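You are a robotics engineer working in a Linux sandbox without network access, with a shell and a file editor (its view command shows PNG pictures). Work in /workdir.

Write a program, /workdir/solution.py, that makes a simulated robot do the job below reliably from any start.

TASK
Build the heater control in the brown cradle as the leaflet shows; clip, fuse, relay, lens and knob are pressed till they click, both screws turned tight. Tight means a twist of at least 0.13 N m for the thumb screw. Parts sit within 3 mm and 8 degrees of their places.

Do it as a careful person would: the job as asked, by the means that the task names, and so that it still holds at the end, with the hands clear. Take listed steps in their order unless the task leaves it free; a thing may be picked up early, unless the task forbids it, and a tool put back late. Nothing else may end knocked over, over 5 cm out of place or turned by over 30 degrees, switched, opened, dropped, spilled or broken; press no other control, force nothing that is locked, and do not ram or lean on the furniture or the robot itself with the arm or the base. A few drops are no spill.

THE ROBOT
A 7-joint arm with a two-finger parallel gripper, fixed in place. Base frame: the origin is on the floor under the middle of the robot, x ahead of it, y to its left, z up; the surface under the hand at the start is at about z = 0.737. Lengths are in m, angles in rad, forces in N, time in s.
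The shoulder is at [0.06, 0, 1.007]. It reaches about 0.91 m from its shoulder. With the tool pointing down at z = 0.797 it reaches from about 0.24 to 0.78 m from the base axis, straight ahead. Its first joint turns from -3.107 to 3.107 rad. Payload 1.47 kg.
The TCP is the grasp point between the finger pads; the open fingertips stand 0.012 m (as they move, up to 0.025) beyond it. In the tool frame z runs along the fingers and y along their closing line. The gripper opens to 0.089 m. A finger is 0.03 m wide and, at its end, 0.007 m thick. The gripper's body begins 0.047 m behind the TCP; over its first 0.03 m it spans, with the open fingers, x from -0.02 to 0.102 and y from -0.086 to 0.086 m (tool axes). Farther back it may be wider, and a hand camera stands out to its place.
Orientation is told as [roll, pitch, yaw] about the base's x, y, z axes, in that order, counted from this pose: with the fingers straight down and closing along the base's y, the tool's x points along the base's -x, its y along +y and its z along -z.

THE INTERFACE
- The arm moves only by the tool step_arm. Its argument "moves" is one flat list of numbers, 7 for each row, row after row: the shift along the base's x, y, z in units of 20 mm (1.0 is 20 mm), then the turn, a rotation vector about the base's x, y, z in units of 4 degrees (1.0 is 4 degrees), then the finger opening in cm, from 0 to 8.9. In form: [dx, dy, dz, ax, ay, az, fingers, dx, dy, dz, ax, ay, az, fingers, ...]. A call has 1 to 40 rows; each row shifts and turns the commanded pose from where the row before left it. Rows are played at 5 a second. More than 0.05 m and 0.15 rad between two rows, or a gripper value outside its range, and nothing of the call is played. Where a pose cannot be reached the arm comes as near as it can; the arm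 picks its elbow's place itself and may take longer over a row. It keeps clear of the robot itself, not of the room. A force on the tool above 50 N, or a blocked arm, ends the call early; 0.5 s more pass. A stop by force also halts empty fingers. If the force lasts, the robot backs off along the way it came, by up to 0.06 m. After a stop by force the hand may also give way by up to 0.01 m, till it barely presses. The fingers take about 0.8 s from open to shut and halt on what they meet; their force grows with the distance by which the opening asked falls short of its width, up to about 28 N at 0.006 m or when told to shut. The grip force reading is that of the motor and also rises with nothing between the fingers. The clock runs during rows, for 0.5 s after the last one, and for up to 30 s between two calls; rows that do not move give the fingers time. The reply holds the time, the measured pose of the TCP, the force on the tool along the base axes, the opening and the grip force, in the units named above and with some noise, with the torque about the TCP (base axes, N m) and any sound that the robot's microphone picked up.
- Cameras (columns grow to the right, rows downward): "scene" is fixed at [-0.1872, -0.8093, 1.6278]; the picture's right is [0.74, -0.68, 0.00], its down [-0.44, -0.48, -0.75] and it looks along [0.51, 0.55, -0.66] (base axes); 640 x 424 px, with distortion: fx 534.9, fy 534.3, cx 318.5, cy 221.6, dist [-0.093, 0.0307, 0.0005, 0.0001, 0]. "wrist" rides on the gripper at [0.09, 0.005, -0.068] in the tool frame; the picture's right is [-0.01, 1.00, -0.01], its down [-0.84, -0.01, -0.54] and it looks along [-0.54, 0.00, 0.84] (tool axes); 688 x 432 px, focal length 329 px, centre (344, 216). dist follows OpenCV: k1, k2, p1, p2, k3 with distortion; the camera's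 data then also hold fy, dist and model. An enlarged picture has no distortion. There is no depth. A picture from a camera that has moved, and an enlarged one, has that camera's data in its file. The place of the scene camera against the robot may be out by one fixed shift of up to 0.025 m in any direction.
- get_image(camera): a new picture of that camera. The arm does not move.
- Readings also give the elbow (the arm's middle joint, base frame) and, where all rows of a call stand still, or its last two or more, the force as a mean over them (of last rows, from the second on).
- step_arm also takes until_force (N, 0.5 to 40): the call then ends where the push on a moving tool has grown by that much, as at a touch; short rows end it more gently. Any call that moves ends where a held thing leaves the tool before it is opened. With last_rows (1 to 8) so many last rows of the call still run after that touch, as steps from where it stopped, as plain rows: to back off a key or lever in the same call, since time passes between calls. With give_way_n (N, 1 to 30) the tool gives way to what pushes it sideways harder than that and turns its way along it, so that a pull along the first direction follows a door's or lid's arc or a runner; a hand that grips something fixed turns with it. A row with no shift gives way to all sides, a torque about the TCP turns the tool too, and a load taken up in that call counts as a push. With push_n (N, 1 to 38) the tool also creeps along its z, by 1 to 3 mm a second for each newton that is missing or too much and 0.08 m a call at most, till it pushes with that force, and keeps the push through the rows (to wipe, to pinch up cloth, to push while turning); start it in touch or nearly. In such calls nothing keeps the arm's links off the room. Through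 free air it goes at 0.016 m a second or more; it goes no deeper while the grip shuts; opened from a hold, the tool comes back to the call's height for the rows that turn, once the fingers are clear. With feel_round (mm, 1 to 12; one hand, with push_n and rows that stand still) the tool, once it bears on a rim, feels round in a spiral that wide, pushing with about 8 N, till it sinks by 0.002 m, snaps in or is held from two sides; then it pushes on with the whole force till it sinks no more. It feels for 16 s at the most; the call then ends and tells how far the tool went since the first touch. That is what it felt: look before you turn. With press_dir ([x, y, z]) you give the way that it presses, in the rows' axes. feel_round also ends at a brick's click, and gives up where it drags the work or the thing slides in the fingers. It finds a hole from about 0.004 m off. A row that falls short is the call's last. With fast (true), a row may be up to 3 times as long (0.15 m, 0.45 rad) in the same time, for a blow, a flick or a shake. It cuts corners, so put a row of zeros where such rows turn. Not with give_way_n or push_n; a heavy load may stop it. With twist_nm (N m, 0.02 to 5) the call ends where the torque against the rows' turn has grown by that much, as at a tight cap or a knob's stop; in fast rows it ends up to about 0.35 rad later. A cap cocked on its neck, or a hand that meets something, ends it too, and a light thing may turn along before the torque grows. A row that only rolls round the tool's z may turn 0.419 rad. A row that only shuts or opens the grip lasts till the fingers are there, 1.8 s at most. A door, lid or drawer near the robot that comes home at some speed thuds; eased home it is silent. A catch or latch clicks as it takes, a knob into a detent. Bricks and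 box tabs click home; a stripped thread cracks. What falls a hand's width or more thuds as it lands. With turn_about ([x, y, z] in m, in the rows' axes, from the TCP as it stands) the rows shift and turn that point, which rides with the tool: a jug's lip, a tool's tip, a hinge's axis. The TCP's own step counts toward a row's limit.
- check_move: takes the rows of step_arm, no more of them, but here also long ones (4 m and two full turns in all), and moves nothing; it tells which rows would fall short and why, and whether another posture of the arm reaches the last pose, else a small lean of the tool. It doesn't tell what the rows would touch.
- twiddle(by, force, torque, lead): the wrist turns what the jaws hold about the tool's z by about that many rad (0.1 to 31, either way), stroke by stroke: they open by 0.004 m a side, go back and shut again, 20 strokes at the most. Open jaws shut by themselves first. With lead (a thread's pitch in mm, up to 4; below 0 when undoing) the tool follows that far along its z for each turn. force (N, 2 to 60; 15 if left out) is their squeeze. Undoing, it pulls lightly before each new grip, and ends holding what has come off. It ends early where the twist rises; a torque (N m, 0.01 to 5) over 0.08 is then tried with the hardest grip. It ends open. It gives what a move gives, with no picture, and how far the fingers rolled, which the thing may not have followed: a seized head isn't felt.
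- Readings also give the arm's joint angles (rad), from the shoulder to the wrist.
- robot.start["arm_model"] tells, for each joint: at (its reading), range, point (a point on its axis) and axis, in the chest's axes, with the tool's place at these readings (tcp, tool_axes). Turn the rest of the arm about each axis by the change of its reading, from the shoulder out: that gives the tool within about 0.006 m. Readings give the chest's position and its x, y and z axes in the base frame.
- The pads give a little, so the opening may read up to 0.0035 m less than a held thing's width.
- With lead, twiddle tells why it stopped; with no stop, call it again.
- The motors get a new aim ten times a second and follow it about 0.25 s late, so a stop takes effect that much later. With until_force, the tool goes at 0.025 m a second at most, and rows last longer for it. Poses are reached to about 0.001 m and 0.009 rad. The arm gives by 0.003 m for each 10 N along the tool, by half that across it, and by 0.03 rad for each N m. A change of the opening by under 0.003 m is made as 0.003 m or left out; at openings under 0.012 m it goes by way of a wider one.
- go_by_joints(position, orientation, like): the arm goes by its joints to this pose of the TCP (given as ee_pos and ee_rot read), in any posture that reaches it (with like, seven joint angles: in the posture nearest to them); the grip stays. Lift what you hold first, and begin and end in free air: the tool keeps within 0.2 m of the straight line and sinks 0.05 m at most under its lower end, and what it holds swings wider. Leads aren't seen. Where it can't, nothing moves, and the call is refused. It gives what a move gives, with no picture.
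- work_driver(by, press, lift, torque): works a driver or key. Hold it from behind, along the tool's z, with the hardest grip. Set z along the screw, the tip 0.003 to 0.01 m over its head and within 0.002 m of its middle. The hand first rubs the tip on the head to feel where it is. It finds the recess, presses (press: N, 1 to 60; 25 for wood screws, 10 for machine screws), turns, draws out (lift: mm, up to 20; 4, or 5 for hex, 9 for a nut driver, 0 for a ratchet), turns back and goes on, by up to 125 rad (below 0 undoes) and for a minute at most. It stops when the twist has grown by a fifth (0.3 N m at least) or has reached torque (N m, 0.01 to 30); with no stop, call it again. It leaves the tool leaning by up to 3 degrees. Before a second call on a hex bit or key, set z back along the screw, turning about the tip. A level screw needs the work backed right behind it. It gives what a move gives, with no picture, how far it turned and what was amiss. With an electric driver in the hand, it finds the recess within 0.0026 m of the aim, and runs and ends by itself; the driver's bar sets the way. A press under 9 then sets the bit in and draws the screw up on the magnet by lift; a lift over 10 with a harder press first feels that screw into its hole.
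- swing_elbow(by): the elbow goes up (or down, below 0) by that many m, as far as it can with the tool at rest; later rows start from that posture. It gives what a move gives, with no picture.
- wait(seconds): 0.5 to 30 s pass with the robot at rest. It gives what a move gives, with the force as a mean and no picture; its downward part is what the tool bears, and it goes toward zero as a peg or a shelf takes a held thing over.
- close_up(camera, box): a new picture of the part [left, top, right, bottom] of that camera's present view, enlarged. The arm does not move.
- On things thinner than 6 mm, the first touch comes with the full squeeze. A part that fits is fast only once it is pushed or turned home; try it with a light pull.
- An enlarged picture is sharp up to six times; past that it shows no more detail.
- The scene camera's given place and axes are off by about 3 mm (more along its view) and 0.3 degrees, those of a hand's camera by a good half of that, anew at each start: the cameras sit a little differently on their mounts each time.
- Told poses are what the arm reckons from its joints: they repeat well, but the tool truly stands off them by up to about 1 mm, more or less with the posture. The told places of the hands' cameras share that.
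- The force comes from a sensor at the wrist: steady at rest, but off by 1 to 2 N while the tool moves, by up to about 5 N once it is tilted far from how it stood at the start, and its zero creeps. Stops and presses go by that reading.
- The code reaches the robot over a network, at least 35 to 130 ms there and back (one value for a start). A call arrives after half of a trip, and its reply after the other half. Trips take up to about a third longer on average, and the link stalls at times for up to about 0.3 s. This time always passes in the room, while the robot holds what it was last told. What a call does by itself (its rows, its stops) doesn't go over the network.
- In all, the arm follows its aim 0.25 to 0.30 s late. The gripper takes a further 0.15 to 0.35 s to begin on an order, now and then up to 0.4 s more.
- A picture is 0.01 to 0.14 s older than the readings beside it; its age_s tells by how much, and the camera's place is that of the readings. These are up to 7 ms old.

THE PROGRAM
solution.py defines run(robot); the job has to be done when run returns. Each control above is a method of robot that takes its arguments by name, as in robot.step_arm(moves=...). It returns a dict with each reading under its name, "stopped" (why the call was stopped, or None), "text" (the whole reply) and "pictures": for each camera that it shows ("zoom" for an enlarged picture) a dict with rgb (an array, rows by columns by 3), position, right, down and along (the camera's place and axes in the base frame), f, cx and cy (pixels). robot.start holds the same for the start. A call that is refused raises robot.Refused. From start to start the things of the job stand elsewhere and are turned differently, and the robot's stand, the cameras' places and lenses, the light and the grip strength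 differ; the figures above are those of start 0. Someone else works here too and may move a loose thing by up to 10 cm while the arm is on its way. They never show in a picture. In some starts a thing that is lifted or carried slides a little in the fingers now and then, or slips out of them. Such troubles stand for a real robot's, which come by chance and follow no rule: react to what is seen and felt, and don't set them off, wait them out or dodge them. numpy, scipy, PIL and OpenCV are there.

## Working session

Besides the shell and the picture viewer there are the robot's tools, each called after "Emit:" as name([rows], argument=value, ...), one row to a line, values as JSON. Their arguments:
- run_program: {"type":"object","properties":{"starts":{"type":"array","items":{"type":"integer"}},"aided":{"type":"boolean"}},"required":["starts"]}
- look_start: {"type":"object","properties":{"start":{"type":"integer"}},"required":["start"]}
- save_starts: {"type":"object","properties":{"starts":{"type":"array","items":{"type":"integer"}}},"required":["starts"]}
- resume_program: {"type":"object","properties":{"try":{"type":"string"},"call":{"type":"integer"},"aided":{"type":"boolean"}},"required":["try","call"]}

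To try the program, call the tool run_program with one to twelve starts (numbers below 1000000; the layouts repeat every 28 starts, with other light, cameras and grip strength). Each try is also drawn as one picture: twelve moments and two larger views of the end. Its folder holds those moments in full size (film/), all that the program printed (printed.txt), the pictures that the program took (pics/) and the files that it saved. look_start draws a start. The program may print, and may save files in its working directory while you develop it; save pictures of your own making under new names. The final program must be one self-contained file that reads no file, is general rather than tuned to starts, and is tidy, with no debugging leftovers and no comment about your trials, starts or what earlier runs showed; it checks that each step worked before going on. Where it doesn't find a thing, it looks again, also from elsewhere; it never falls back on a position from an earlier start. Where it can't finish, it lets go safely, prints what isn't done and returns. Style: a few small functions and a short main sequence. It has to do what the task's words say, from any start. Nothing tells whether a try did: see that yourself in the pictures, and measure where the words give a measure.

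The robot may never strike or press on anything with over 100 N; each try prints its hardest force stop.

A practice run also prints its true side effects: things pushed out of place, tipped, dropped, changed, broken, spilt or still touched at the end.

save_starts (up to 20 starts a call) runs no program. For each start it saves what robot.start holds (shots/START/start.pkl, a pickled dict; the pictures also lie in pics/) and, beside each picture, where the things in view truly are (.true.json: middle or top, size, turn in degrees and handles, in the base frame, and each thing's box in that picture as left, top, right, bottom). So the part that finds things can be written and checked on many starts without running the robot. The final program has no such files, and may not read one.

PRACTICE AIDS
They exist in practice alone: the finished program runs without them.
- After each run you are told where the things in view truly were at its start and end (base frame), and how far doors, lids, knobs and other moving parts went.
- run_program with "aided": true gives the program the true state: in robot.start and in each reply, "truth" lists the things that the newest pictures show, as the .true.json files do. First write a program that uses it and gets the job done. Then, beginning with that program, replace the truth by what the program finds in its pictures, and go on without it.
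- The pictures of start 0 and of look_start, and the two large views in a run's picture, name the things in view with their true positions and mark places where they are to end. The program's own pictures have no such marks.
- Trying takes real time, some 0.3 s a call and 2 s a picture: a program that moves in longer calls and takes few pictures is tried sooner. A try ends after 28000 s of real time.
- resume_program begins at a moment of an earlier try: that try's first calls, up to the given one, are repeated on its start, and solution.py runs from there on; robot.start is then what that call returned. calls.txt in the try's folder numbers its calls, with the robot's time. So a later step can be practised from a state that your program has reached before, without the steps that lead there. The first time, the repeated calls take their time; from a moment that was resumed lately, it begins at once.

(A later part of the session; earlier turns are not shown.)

Emit:
run_program(starts=[1,3,4,8,10,12], aided=true)

```text
start 1: the program ran to its end; ended at 79 s after 37 calls; force stops 0; side effects: none; picture: runs/013_start1/film.png
truly, at the start (base frame, m): grey chassis middle [0.819, 0.216, 0.764], turned -165.0 degrees; ceramic terminal block middle [0.13, 0.414, 0.751], turned 168.0 degrees; brass terminal middle [0.69, -0.033, 0.755], turned 91.0 degrees; brass terminal middle [0.335, 0.136, 0.755], turned -34.0 degrees; brass terminal middle [0.371, 0.102, 0.755], turned -170.0 degrees; bimetal cut-out middle [0.459, 0.412, 0.754], turned 20.0 degrees; yellow capacitor middle [0.377, 0.65, 0.754], turned -158.0 degrees; cord grommet middle [0.163, 0.363, 0.754], turned 26.0 degrees; cord grommet middle [0.337, 0.167, 0.754], turned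 -44.0 degrees; neon lamp middle [0.482, 0.462, 0.758], turned -57.0 degrees; white cam spindle middle [0.202, 0.316, 0.772], turned -125.0 degrees; green reset plunger middle [0.563, 0.094, 0.775], turned -47.0 degrees; cream cover middle [0.285, 0.522, 0.759], turned 116.0 degrees; copper saddle clip middle [0.427, 0.504, 0.751], turned 149.0 degrees; red fuse carrier middle [0.113, 0.515, 0.75], turned -11.0 degrees; blue relay middle [0.261, 0.4, 0.754], turned 25.0 degrees
truly, at the end (base frame, m): grey chassis middle [0.819, 0.216, 0.764], turned -165.0 degrees; ceramic terminal block middle [0.13, 0.414, 0.751], turned 168.0 degrees; brass terminal middle [0.69, -0.033, 0.755], turned 91.0 degrees; brass terminal middle [0.335, 0.136, 0.755], turned -34.0 degrees; brass terminal middle [0.371, 0.102, 0.755], turned -170.0 degrees; bimetal cut-out middle [0.459, 0.412, 0.754], turned 20.0 degrees; yellow capacitor middle [0.377, 0.65, 0.754], turned -158.0 degrees; cord grommet middle [0.163, 0.363, 0.754], turned 26.0 degrees; cord grommet middle [0.337, 0.167, 0.754], turned -44.0 degrees; neon lamp middle [0.482, 0.462, 0.758], turned -57.0 degrees; white cam spindle middle [0.202, 0.316, 0.772], turned -125.0 degrees; green reset plunger middle [0.563, 0.094, 0.775], turned -47.0 degrees; cream cover middle [0.285, 0.522, 0.759], turned 116.0 degrees; copper saddle clip middle [0.427, 0.504, 0.751], turned 149.0 degrees; red fuse carrier middle [0.113, 0.515, 0.75], turned -11.0 degrees; blue relay middle [0.261, 0.4, 0.754], turned 25.0 degrees
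cal [12.55 -8.91  9.5   0.1   0.09 -0.18 19.1   0.86  1.01 -7.28 -0.42 -0.01 -0.02] [0.34 0.51 0.39 0.32 0.43 0.46 0.65 0.6  0.61]
[431.34 314.41 749.5 ] -47.27056423274758 1.0232459506989233 1.0736842105263158 0.744

start 3: the program crashed; ended at 39 s after 24 calls; force stops 0; side effects: none; picture: runs/013_start3/film.png
truly, at the start (base frame, m): grey chassis middle [0.803, 0.348, 0.759], turned 29.0 degrees; ceramic terminal block middle [0.079, 0.496, 0.747], turned 14.0 degrees; brass terminal middle [0.339, 0.501, 0.757], turned 79.0 degrees; brass terminal middle [0.608, 0.071, 0.751], turned -114.0 degrees; brass terminal middle [0.41, 0.219, 0.751], turned -138.0 degrees; bimetal cut-out middle [0.241, 0.587, 0.75], turned 62.0 degrees; yellow capacitor middle [0.443, 0.386, 0.756], turned -57.0 degrees; cord grommet middle [0.254, 0.434, 0.75], turned -137.0 degrees; cord grommet middle [0.154, 0.472, 0.75], turned 122.0 degrees; neon lamp middle [0.665, 0.226, 0.753], turned 26.0 degrees; white cam spindle middle [0.204, 0.391, 0.767], turned 175.0 degrees; green reset plunger middle [0.549, 0.235, 0.77], turned -39.0 degrees; cream cover middle [0.214, 0.772, 0.754], turned -82.0 degrees; copper saddle clip middle [0.288, 0.578, 0.747], turned -92.0 degrees; red fuse carrier middle [0.21, 0.535, 0.746], turned -145.0 degrees; blue relay middle [0.329, 0.344, 0.75], turned 70.0 degrees
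truly, at the end (base frame, m): grey chassis middle [0.803, 0.348, 0.759], turned 29.0 degrees; ceramic terminal block middle [0.079, 0.496, 0.747], turned 14.0 degrees; brass terminal middle [0.608, 0.071, 0.751], turned -114.0 degrees; bimetal cut-out middle [0.241, 0.587, 0.75], turned 62.0 degrees; yellow capacitor middle [0.443, 0.386, 0.756], turned -57.0 degrees; cord grommet middle [0.254, 0.434, 0.75], turned -137.0 degrees; cord grommet middle [0.154, 0.472, 0.75], turned 122.0 degrees; neon lamp middle [0.665, 0.226, 0.753], turned 26.0 degrees; white cam spindle middle [0.204, 0.391, 0.767], turned 175.0 degrees; green reset plunger middle [0.549, 0.235, 0.77], turned -39.0 degrees; cream cover middle [0.214, 0.772, 0.754], turned -82.0 degrees; copper saddle clip middle [0.288, 0.578, 0.747], turned -92.0 degrees; red fuse carrier middle [0.21, 0.535, 0.746], turned -145.0 degrees; blue relay middle [0.329, 0.344, 0.75], turned 70.0 degrees; thumb screw middle [-0.002, 0.651, 0.75], turned -29.0 degrees; thumb screw middle [0.624, 0.28, 0.75], turned 22.0 degrees
cal [ 7.3  -4.28 16.31 -0.   -0.01 -0.03  1.08 -0.85  2.96 -5.34  0.02 -0.08 -0.01] [0.04 0.04 0.05 0.06 0.05 0.05 0.72 0.62 0.64]
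Traceback (most recent call last):
  File "solution.py", line 653, in run
    arm=Arm(robot); rough=find_cradle(arm); T,s=calibrate(arm,rough)
                                                ~~~~~~~~~^^^^^^^^^^^
  File "solution.py", line 644, in calibrate
    raise Trouble("the cradle does not look as expected")
<run_path>.Trouble: the cradle does not look as expected

start 4: the program ran to its end; ended at 78 s after 35 calls; force stops 0; side effects: none; picture: runs/013_start4/film.png
truly, at the start (base frame, m): grey chassis middle [0.274, 0.715, 0.761], turned 84.0 degrees; ceramic terminal block middle [0.153, 0.577, 0.749], turned 175.0 degrees; brass terminal middle [0.584, 0.459, 0.753], turned -74.0 degrees; brass terminal middle [0.365, 0.386, 0.753], turned 152.0 degrees; brass terminal middle [0.548, 0.532, 0.753], turned -72.0 degrees; bimetal cut-out middle [0.326, 0.464, 0.752], turned 25.0 degrees; yellow capacitor middle [0.092, 0.517, 0.752], turned 149.0 degrees; cord grommet middle [0.195, 0.622, 0.752], turned 0.0 degrees; cord grommet middle [0.006, 0.603, 0.752], turned -128.0 degrees; neon lamp middle [0.652, 0.125, 0.755], turned -107.0 degrees; white cam spindle middle [0.259, 0.411, 0.768], turned 160.0 degrees; green reset plunger middle [0.57, 0.267, 0.771], turned -41.0 degrees; cream cover middle [0.646, 0.34, 0.756], turned 98.0 degrees; copper saddle clip middle [0.201, 0.539, 0.749], turned 107.0 degrees; red fuse carrier middle [0.534, 0.489, 0.748], turned 127.0 degrees; blue relay middle [0.211, 0.473, 0.752], turned -122.0 degrees
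truly, at the end (base frame, m): grey chassis middle [0.274, 0.715, 0.761], turned 84.0 degrees; ceramic terminal block middle [0.153, 0.577, 0.749], turned 175.0 degrees; brass terminal middle [0.584, 0.459, 0.753], turned -74.0 degrees; brass terminal middle [0.365, 0.386, 0.753], turned 152.0 degrees; brass terminal middle [0.548, 0.532, 0.753], turned -72.0 degrees; bimetal cut-out middle [0.326, 0.464, 0.752], turned 25.0 degrees; yellow capacitor middle [0.092, 0.517, 0.752], turned 149.0 degrees; cord grommet middle [0.195, 0.622, 0.752], turned 0.0 degrees; cord grommet middle [0.006, 0.603, 0.752], turned -128.0 degrees; neon lamp middle [0.652, 0.125, 0.755], turned -107.0 degrees; white cam spindle middle [0.259, 0.411, 0.768], turned 160.0 degrees; green reset plunger middle [0.57, 0.267, 0.771], turned -41.0 degrees; cream cover middle [0.646, 0.34, 0.756], turned 98.0 degrees; copper saddle clip middle [0.201, 0.539, 0.749], turned 107.0 degrees; red fuse carrier middle [0.534, 0.489, 0.748], turned 127.0 degrees; blue relay middle [0.211, 0.473, 0.752], turned -122.0 degrees
cal [-0.31  0.58  4.39 -0.04 -0.05 -0.13 -0.01 -0.81  1.2  -3.95  0.16 -0.12 -0.11] [0.79 0.71 0.73 0.86 0.83 0.83 0.76 0.62 0.59]
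[421.81 472.68 744.39] -41.28203773874965 0.959010837904675 0.9578947368421052 0.743

start 8: the program ran to its end; ended at 82 s after 39 calls; force stops 0; side effects: none; picture: runs/013_start8/film.png
truly, at the start (base frame, m): grey chassis middle [0.099, 0.713, 0.752], turned 63.0 degrees; ceramic terminal block middle [-0.059, 0.487, 0.741], turned -178.0 degrees; brass terminal middle [0.257, 0.359, 0.745], turned -9.0 degrees; brass terminal middle [0.595, 0.38, 0.745], turned 108.0 degrees; brass terminal middle [0.526, 0.079, 0.745], turned 38.0 degrees; bimetal cut-out middle [0.127, 0.426, 0.744], turned -165.0 degrees; yellow capacitor middle [-0.003, 0.633, 0.744], turned -87.0 degrees; cord grommet middle [0.047, 0.558, 0.744], turned -26.0 degrees; cord grommet middle [0.365, 0.5, 0.744], turned 62.0 degrees; neon lamp middle [0.497, 0.255, 0.747], turned -137.0 degrees; white cam spindle middle [-0.147, 0.651, 0.76], turned 3.0 degrees; green reset plunger middle [0.44, 0.229, 0.762], turned -38.0 degrees; cream cover middle [0.458, 0.377, 0.748], turned 38.0 degrees; copper saddle clip middle [-0.091, 0.689, 0.741], turned -60.0 degrees; red fuse carrier middle [-0.126, 0.592, 0.74], turned -126.0 degrees; blue relay middle [0.197, 0.584, 0.744], turned -34.0 degrees
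truly, at the end (base frame, m): grey chassis middle [0.099, 0.713, 0.752], turned 63.0 degrees; ceramic terminal block middle [-0.059, 0.487, 0.741], turned -178.0 degrees; brass terminal middle [0.257, 0.359, 0.745], turned -9.0 degrees; bimetal cut-out middle [0.127, 0.426, 0.744], turned -165.0 degrees; yellow capacitor middle [-0.003, 0.633, 0.744], turned -87.0 degrees; cord grommet middle [0.047, 0.558, 0.744], turned -26.0 degrees; cord grommet middle [0.365, 0.5, 0.744], turned 62.0 degrees; white cam spindle middle [-0.147, 0.651, 0.76], turned 3.0 degrees; green reset plunger middle [0.44, 0.229, 0.762], turned -38.0 degrees; cream cover middle [0.458, 0.377, 0.748], turned 38.0 degrees; copper saddle clip middle [-0.091, 0.689, 0.741], turned -60.0 degrees; red fuse carrier middle [-0.126, 0.592, 0.74], turned -126.0 degrees; blue relay middle [0.197, 0.584, 0.744], turned -34.0 degrees; thumb screw middle [0.229, 0.295, 0.744], turned -81.0 degrees; thumb screw middle [0.278, 0.24, 0.744], turned -64.0 degrees; dial knob middle [0.408, 0.448, 0.744], turned -78.0 degrees
cal [ 1.99  0.85 -5.09  0.06  0.08 -0.38  2.97  0.02  1.06 -2.57  0.19 -0.19  0.22] [0.8  0.83 0.81 0.88 0.9  0.89 0.76 0.68 0.65]
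[279.71 428.06 734.91] -38.06510602358755 0.9294871700073278 0.9263157894736841 0.735

start 10: the program ran to its end; ended at 73 s after 35 calls; force stops 0; side effects: none; picture: runs/013_start10/film.png
truly, at the start (base frame, m): grey chassis middle [0.486, 0.19, 0.754], turned 37.0 degrees; ceramic terminal block middle [0.31, 0.306, 0.742], turned 72.0 degrees; brass terminal middle [0.571, 0.021, 0.746], turned -33.0 degrees; brass terminal middle [0.6, -0.018, 0.746], turned -150.0 degrees; brass terminal middle [0.521, -0.057, 0.746], turned 9.0 degrees; bimetal cut-out middle [0.569, 0.407, 0.745], turned 112.0 degrees; yellow capacitor middle [0.47, 0.386, 0.745], turned -31.0 degrees; cord grommet middle [0.365, 0.035, 0.745], turned 13.0 degrees; cord grommet middle [0.296, -0.053, 0.745], turned -95.0 degrees; neon lamp middle [0.32, -0.437, 0.748], turned -94.0 degrees; white cam spindle middle [0.413, 0.414, 0.762], turned -107.0 degrees; green reset plunger middle [0.418, -0.26, 0.765], turned -87.0 degrees; cream cover middle [0.57, -0.302, 0.749], turned -11.0 degrees; copper saddle clip middle [0.406, -0.115, 0.742], turned 168.0 degrees; red fuse carrier middle [0.349, 0.21, 0.741], turned 26.0 degrees; blue relay middle [0.72, 0.231, 0.745], turned -142.0 degrees
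truly, at the end (base frame, m): grey chassis middle [0.486, 0.19, 0.754], turned 37.0 degrees; ceramic terminal block middle [0.31, 0.306, 0.742], turned 72.0 degrees; brass terminal middle [0.571, 0.021, 0.746], turned -33.0 degrees; brass terminal middle [0.6, -0.018, 0.746], turned -150.0 degrees; brass terminal middle [0.521, -0.057, 0.746], turned 9.0 degrees; bimetal cut-out middle [0.569, 0.407, 0.745], turned 112.0 degrees; yellow capacitor middle [0.47, 0.386, 0.745], turned -31.0 degrees; cord grommet middle [0.365, 0.035, 0.745], turned 13.0 degrees; cord grommet middle [0.296, -0.053, 0.745], turned -95.0 degrees; neon lamp middle [0.32, -0.437, 0.748], turned -94.0 degrees; white cam spindle middle [0.413, 0.414, 0.762], turned -107.0 degrees; green reset plunger middle [0.418, -0.26, 0.765], turned -87.0 degrees; cream cover middle [0.57, -0.302, 0.749], turned -11.0 degrees; copper saddle clip middle [0.406, -0.115, 0.742], turned 168.0 degrees; red fuse carrier middle [0.349, 0.21, 0.741], turned 26.0 degrees; blue relay middle [0.72, 0.231, 0.745], turned -142.0 degrees
cal [ 2.52  0.9  -3.97 -0.09 -0.03 -0.32  0.65  0.51  0.27 -1.47  0.03 -0.08  0.16] [0.83 0.78 0.75 0.85 0.89 0.83 0.69 0.63 0.61]
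[458.59 -10.38 736.03] -86.59866181288193 1.0074121587345748 1.0052631578947369 0.736

start 12: the program ran to its end; ended at 77 s after 35 calls; force stops 0; side effects: none; picture: runs/013_start12/film.png
truly, at the start (base frame, m): grey chassis middle [0.31, 0.658, 0.756], turned -20.0 degrees; ceramic terminal block middle [0.173, 0.494, 0.745], turned -118.0 degrees; brass terminal middle [0.69, -0.043, 0.749], turned -133.0 degrees; brass terminal middle [0.512, 0.184, 0.749], turned 53.0 degrees; brass terminal middle [0.516, 0.08, 0.749], turned -179.0 degrees; bimetal cut-out middle [0.24, 0.398, 0.748], turned -23.0 degrees; yellow capacitor middle [0.547, 0.409, 0.748], turned 133.0 degrees; cord grommet middle [0.278, 0.382, 0.748], turned -48.0 degrees; cord grommet middle [0.579, 0.461, 0.748], turned -105.0 degrees; neon lamp middle [0.751, 0.323, 0.751], turned -156.0 degrees; white cam spindle middle [0.282, 0.466, 0.764], turned -6.0 degrees; green reset plunger middle [0.654, 0.102, 0.766], turned -49.0 degrees; cream cover middle [0.858, 0.085, 0.752], turned -172.0 degrees; copper saddle clip middle [0.425, 0.249, 0.745], turned 129.0 degrees; red fuse carrier middle [0.385, 0.48, 0.744], turned -64.0 degrees; blue relay middle [0.399, 0.405, 0.748], turned 175.0 degrees
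truly, at the end (base frame, m): grey chassis middle [0.31, 0.658, 0.756], turned -20.0 degrees; ceramic terminal block middle [0.173, 0.494, 0.745], turned -118.0 degrees; brass terminal middle [0.69, -0.043, 0.749], turned -133.0 degrees; brass terminal middle [0.512, 0.184, 0.749], turned 53.0 degrees; brass terminal middle [0.516, 0.08, 0.749], turned -179.0 degrees; bimetal cut-out middle [0.24, 0.398, 0.748], turned -23.0 degrees; yellow capacitor middle [0.547, 0.409, 0.748], turned 133.0 degrees; cord grommet middle [0.278, 0.382, 0.748], turned -48.0 degrees; cord grommet middle [0.579, 0.461, 0.748], turned -105.0 degrees; neon lamp middle [0.751, 0.323, 0.751], turned -156.0 degrees; white cam spindle middle [0.282, 0.466, 0.764], turned -6.0 degrees; green reset plunger middle [0.654, 0.102, 0.766], turned -49.0 degrees; cream cover middle [0.858, 0.085, 0.752], turned -172.0 degrees; copper saddle clip middle [0.425, 0.249, 0.745], turned 129.0 degrees; red fuse carrier middle [0.385, 0.48, 0.744], turned -64.0 degrees; blue relay middle [0.399, 0.405, 0.748], turned 175.0 degrees
cal [ 4.02  2.65  0.17 -0.    0.   -0.08 -2.52  0.93  1.92 -1.73  0.23 -0.07 -0.01] [0.75 0.76 0.74 0.82 0.9  0.87 0.76 0.67 0.74]
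[534.42 326.86 740.17] -49.11408821943848 0.9358522717158244 0.9368421052631578 0.739
```

```bash
cd /workdir && ls && ls dev dev/src runs | head -100
```

```text
dev
pics
runs
shots
solution.py
start0
dev:
_sol.py
exp1.py
explore_lib.py
lib.py
m1.py
m2.py
m3.py
m4.py
m5.py
m6.py
measure.py
mont.py
src

dev/src:
a_geometry.py
b_kit.py
c_vision.py
d_arm.py
f_setup.py

runs:
002_start0
003_start0
004_start6
005_start0
006_start0
007_start0
008_start4
009_start4
011_start2
012_start2
013_start1
013_start10
013_start12
013_start3
013_start4
013_start8
```

```bash
cd /workdir && cat dev/src/a_geometry.py dev/src/b_kit.py
```

```text
"""Builds the heater control in its cradle, step by step as the leaflet shows.

Lengths are in mm and angles in degrees; a pose is a 4 x 4 matrix. Every thing is located by
fitting the edges of its model to pictures from the wrist camera.
"""
import functools
import itertools
from dataclasses import dataclass, field

import cv2
import numpy as np
from scipy.spatial.transform import Rotation

X, Y, Z = np.eye(3)


# ---------------------------------------------------------------- geometry

def shift(x=0.0, y=0.0, z=0.0):
    pose = np.eye(4)
    pose[:3, 3] = x, y, z
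    return pose


def turn(vector):
    """The pose of a rotation vector in degrees."""
    pose = np.eye(4)
    pose[:3, :3] = cv2.Rodrigues(np.radians(np.asarray(vector, float)))[0]
    return pose


def rotation_vector(pose):
    return Rotation.from_matrix(pose[:3, :3]).as_rotvec(degrees=True)


def inverse(pose):
    return np.linalg.inv(pose)


def apply(pose, points):
    return np.asarray(points) @ pose[:3, :3].T + pose[:3, 3]


def unit(vectors):
    return vectors / (np.linalg.norm(vectors, axis=-1, keepdims=True) + 1e-12)


def length(vectors):
    return np.linalg.norm(vectors, axis=-1)


def dot(a, b):
    return (a * b).sum(-1)


def heading(vector):
    return np.degrees(np.arctan2(vector[1], vector[0]))


def wrap(angle):
    return (angle + 180) % 360 - 180


def nudged(pose, step, pivot):
    """The pose shifted by step[:3] and turned by step[3:6], both in the frame `pivot`."""
    return pivot @ shift(*step[:3]) @ turn(step[3:6]) @ inverse(pivot) @ pose


def spaced(low, high, pitch):
    count = max(1, int((high - low) / pitch + 0.51))
    return low + (np.arange(count) + 0.5) * (high - low) / count


# ---------------------------------------------------------------- shapes

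@dataclass
class Solid:
    """A convex body less its holes. A row of `edges` holds a point, the tangent, the normals
    of the two faces that meet there, and the radius by which the edge is rounded."""
    planes: np.ndarray
    corners: np.ndarray
    edges: np.ndarray
    colour: str = None
    holes: tuple = ()

    def moved(self, pose):
        planes = self.planes @ inverse(pose)
        turned = [self.edges[:, i:i + 3] @ pose[:3, :3].T for i in (3, 6, 9)]
        edges = np.column_stack([apply(pose, self.edges[:, :3]), *map(unit, turned),
                                 self.edges[:, 12] * length(pose[:3, 0])])
        return Solid(planes / length(planes[:, :3])[:, None], apply(pose, self.corners), edges,
                     self.colour, tuple(hole.moved(pose) for hole in self.holes))

    def contains(self, points):
        inside = (points @ self.planes[:, :3].T + self.planes[:, 3]).max(1) < 0
        for hole in self.holes:
            inside &= ~hole.contains(points)
        return inside

    def span(self, eye, rays):
        """Where the rays from `eye` enter and leave the body, in lengths of each ray."""
        slope = self.planes[:, :3] @ rays.T + 1e-12
        cut = -(self.planes[:, :3] @ eye + self.planes[:, 3])[:, None] / slope
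        enter = np.where(slope < 0, cut, 0).max(0)
        leave = np.where(slope > 0, cut, np.inf).min(0)
        for hole in self.holes:
            start, end = hole.span(eye, rays)
            enter = np.where((start <= enter) & (enter < end), end, enter)
        return enter, leave


def box(width, depth, z, colour=None, at=(0, 0), rounding=0.0, holes=()):
    middle = np.array([*at, (z[0] + z[1]) / 2])
    half = np.array([width, depth, z[1] - z[0]]) / 2
    normals = np.vstack([np.eye(3), -np.eye(3)])
    edges = []
    for along, a, b in ((X, Y, Z), (Y, Z, X), (Z, X, Y)):
        reach = half @ along - rounding
        for u, v in itertools.product((a, -a), (b, -b)):
            edges += [[*(middle + (u + v) * (half - rounding) + t * along), *along, *u, *v, rounding]
                      for t in spaced(-reach, reach, 0.8 + reach / 50)]
    corners = middle + half * np.array(list(itertools.product((-1, 1), repeat=3)))
    planes = np.column_stack([normals, -normals @ middle - np.tile(half, 2)])
    return Solid(planes, corners, np.array(edges), colour, tuple(holes))


def rod(diameter, z, colour=None, at=(0, 0), tip=None, holes=()):
    """An upright cylinder, or a cone whose upper end has the diameter `tip`."""
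    radii = diameter / 2, (tip or diameter) / 2
    angles = spaced(0, 2 * np.pi, np.pi / (8 if diameter < 10 else 16))
    out = np.column_stack([np.cos(angles), np.sin(angles), 0 * angles])
    normals = unit(out * (z[1] - z[0]) + Z * (radii[0] - radii[1]))
    rims = [[*at, height] + radius * out for height, radius in zip(z, radii)]
    edges = [[*point, *np.cross(Z, outward), *normal, *cap, 0]
             for rim, cap in zip(rims, (-Z, Z)) for point, outward, normal in zip(rim, out, normals)]
    if tip is None and colour:
        edges += [[*at, height, *way, *np.zeros(6), radii[0]]
                  for height in spaced(*z, 1.0) for way in (Z, -Z)]
    sides = np.column_stack([normals, -dot(normals, rims[0])])
    planes = np.vstack([sides, [*-Z, z[0]], [*Z, -z[1]]])
    return Solid(planes, np.vstack(rims), np.array(edges), colour, tuple(holes))


class Shape:
    """A union of solids."""

    def __init__(self, solids, scale=1.0):
        self.solids = [solid.moved(np.diag([scale, scale, scale, 1])) for solid in solids]
        self.corners = np.vstack([solid.corners for solid in self.solids])
        self.low, self.high = self.corners.min(0), self.corners.max(0)
        self.middle = (self.low + self.high) / 2
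        self.radius = length(self.corners - self.middle).max()
        edges = np.vstack([body.edges for solid in self.solids for body in (solid, *solid.holes)])
        self.edges = edges[self.creased(edges)]

    def contains(self, points):
        return np.any([solid.contains(points) for solid in self.solids], axis=0)

    def creased(self, edges):
        """Which edges of the single solids are edges of the union too."""
        a, b = edges[:, 6:9], edges[:, 9:12]
        corner = edges[:, :3] + (a + b) * edges[:, 12:]
        filled = sum(self.contains(corner + 0.1 * (i * a + j * b))
                     for i, j in itertools.product((-1, 1), repeat=2))
        return (filled % 2 == 1) | (length(a) == 0) | (np.abs(dot(a, b)) > 0.01)

    def depths(self, eye, rays):
        """For each solid and ray, how many ray lengths from `eye` they meet."""
        spans = [solid.span(eye, rays) for solid in self.solids]
        return np.array([np.where(enter < leave, enter, np.inf) for enter, leave in spans])

    def hides(self, eye, points, slack=0.5):
        rays = points - eye
        return (1 - self.depths(eye, rays).min(0)) * length(rays) > slack

    def contour(self, eye):
        """Points, tangents and weights of the edges that show from `eye`."""
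        point, tangent, a, b = (self.edges[:, i:i + 3] for i in (0, 3, 6, 9))
        radius, sight = self.edges[:, 12:], unit(eye - point)
        flank = length(a) == 0
        outline = flank | ((dot(a, sight) > 0) != (dot(b, sight) > 0))
        aside = unit(np.cross(tangent, sight))
        aside *= np.where(dot(aside, a + b) < 0, -1, 1)[:, None]
        point = point + radius * np.where(outline[:, None], aside, unit(a + b))
        shown = ~self.hides(eye, point + aside * radius * np.where(flank, 0.03, 0.45 * outline)[:, None],
                            0.5 + radius[:, 0] * ~outline)
        weight = np.where(outline | (radius[:, 0] == 0), 1.0, 0.3)
        return point[shown], tangent[shown], weight[shown]


# ---------------------------------------------------------------- the kit, at its nominal size

def pocket(width, depth, top, at):
    return box(width + 4, depth + 4, (4, top), "grey", at, holes=[box(width, depth, (4, top + 0.01), at=at)])


def socket(outer, inner, top, at):
    return rod(outer, (4, top), "grey", at, holes=[rod(inner, (4, top + 0.01), at=at)])


def capped(diameter, z, colour, tip, at=(0, 0)):
    """A cylinder from z[0] to z[1] that tapers from there to z[2]."""
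    return [rod(diameter, z[:2], colour, at), rod(diameter, z[1:], colour, at, tip)]


POSTS = (-72, 18), (72, -18)
RACK_HOLES = {"lamp": [(-69, 24)], "plunger": [(-23, 24)], "screw": [(23, 24), (69, 24)]}

CRADLE = [box(231.7, 84, (0, 12), "brown", holes=[box(191, 59.1, (6, 12.01))]),
          rod(14, (12, 12.12), "white", (-106.8, -9)),
          *[rod(7, (12, 13), "steel", (x, y), 4) for x in (-107, 107) for y in (-32, 32)]]
RACK = [box(184, 88, (0, 17), "slate",
            holes=[*[rod(d, (8, 17.01), at=(x, y)) for d, x, y in
                     ((9, -69, 24), (9.7, -23, 24), (5, 23, 24), (5, 69, 24), (9.8, 69, -24))],
                   *[box(9.2, 9.2, (11.4, 17.01), at=(x, -24)) for x in (-69, -23, 23)]]),
        *[rod(7, (17, 18), "steel", (x, 0), 4) for x in (-84, 84)]]
CHASSIS = [box(190, 58, (0, 13), "grey", holes=[box(190.02, 11.2, (8, 13.01)), box(184, 52, (4, 13.01))]),
           pocket(19, 43, 9, (-53, 0)), pocket(11, 33, 9, (-28, 0)), pocket(10, 31, 9, (-6, 0)),
           pocket(19, 25, 9, (17, -9)), pocket(19, 9, 9, (17, 16)),
           pocket(11, 17, 8, (-86, 0)), pocket(11, 17, 8, (86, 0)),
           socket(13.2, 8.8, 16, (-72, -16)), socket(13.2, 8.8, 10, (71, 15)),
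           *[socket(9.2, 4.3, 36.6, at) for at in POSTS], *capped(4.9, (4, 9, 10), "grey", 3, (46, 0)),
           *[box(5, 5, (4, 19), "grey", (x, y), 0.8) for x in (-89.45, 89.45) for y in (-23.45, 23.45)]]
COVER = [box(190, 58, (0, 27), "cream",
             holes=[*[rod(d, (23.99, 27.01), at=at) for d, at in
                      ((5.5, POSTS[0]), (5.5, POSTS[1]), (10.4, (-72, -16)), (8, (46, 0)), (8.9, (71, 15)))],
                    box(190.02, 11, (-0.01, 5.6)), box(184, 52, (-0.01, 24))])]


@dataclass
class Kind:
    solids: list
    hold: tuple             # width, depth, bottom and top of the piece that the jaws take
    jaws: tuple             # the axes along which the jaws may close to fit it; none if it is round
    ups: tuple              # which of its directions can point up when it lies loose
    alike: int = 1          # how many turns about its z count as the same
    marks: tuple = ()       # faces of a plain box that show print or works
    clicks: bool = False


KINDS = {
    "chassis": Kind(CHASSIS, (110, 58, 0, 13), (Y,), (Z,)),
    "block": Kind([box(18, 42, (0, 13), "ivory", rounding=0.3,
                       holes=[box(9, 9, (3.3, 13.01), at=(0, y)) for y in (-14, 0, 14)])],
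                  (18, 42, 0, 13), (X, Y), (Z, X, Y, -Z), 2),
    "terminal": Kind([box(8, 8, (0, 17), "brass", rounding=0.3), *capped(7.2, (17, 20, 21), "steel", 5.9)],
                     (8, 8, 0, 17), (X, Y), (Z, X, -Z), 4),
    "cut-out": Kind([box(8.7, 30, (0, 18), "iron")], (8.7, 30, 0, 18), (X, Y), (Z, X, Y), marks=(-X, -Y)),
    "clip": Kind([box(13.3, 11.8, (0, 14.7), "copper", holes=[box(9.9, 11.82, (-0.01, 13))])],
                 (13.3, 11.8, 0, 14.7), (X,), (Y, Z, X, -Z), 2, clicks=True),
    "capacitor": Kind([box(18, 8, (0, 19), "yellow", rounding=1)], (18, 8, 0, 19), (X, Y), (Z, Y, X), 2),
    "relay": Kind([box(18, 24, (0, 24), "blue", rounding=1)], (18, 24, 0, 24), (X, Y), (X, Z), 2, (Z,), True),
    "fuse": Kind([box(10, 32, (0, 21), "red", rounding=1)], (10, 32, 0, 21), (X, Y), (X, Z, Y), 2, (Z,), True),
    "grommet": Kind([box(10, 16, (0, 18), "black", rounding=1.2),
                     rod(9, (5, 16), "black").moved(shift(z=9) @ turn(90 * Y))],
                    (10, 16, 0, 18), (Y,), (Z, Y, X)),
    "plunger": Kind(capped(8.3, (0, 38.7, 42), "green", 5.2), (8.3, 8.3, 16, 38.5), (), (Z, X), 24),
    "spindle": Kind([rod(26, (0, 7.5), "white"), rod(18, (7.5, 10), "white"),
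                     *capped(6, (10, 50.8, 52.4), "white", 4)], (6, 6, 18, 50), (), (Z, unit(X - 0.23 * Z)), 24),
    "lamp": Kind([rod(8, (0, 9.7), "black"), *capped(7.3, (9.7, 20.6, 23.9), "amber", 5)],
                 (7.3, 7.3, 10, 21), (), (Z, X), 24),
    "cover": Kind(COVER, (130, 58, 0, 27), (Y,), (Z,)),
    "screw": Kind([rod(3.8, (0, 10.3), "steel"), rod(10, (10.3, 15.3), "steel"), rod(17.9, (15.3, 25.4), "steel")],
                  (18, 18, 15.5, 25.4), (), (X, -Z), 24),
    "knob": Kind([rod(27.9, (0, 13.2), "black"), *capped(26.4, (13.2, 16.4, 18), "black", 23),
                  box(1.6, 9.4, (18, 18.12), "white", (0, 6.4))], (28, 28, 0, 13), (), (Z, X, -Z), clicks=True),
    "lens": Kind([rod(8, (0, 2.5), "orange"), *capped(13, (2.5, 10.6, 13.2), "orange", 10)],
                 (13, 13, 2.6, 10.6), (), (Z, X, -Z), 24, clicks=True),
}
```

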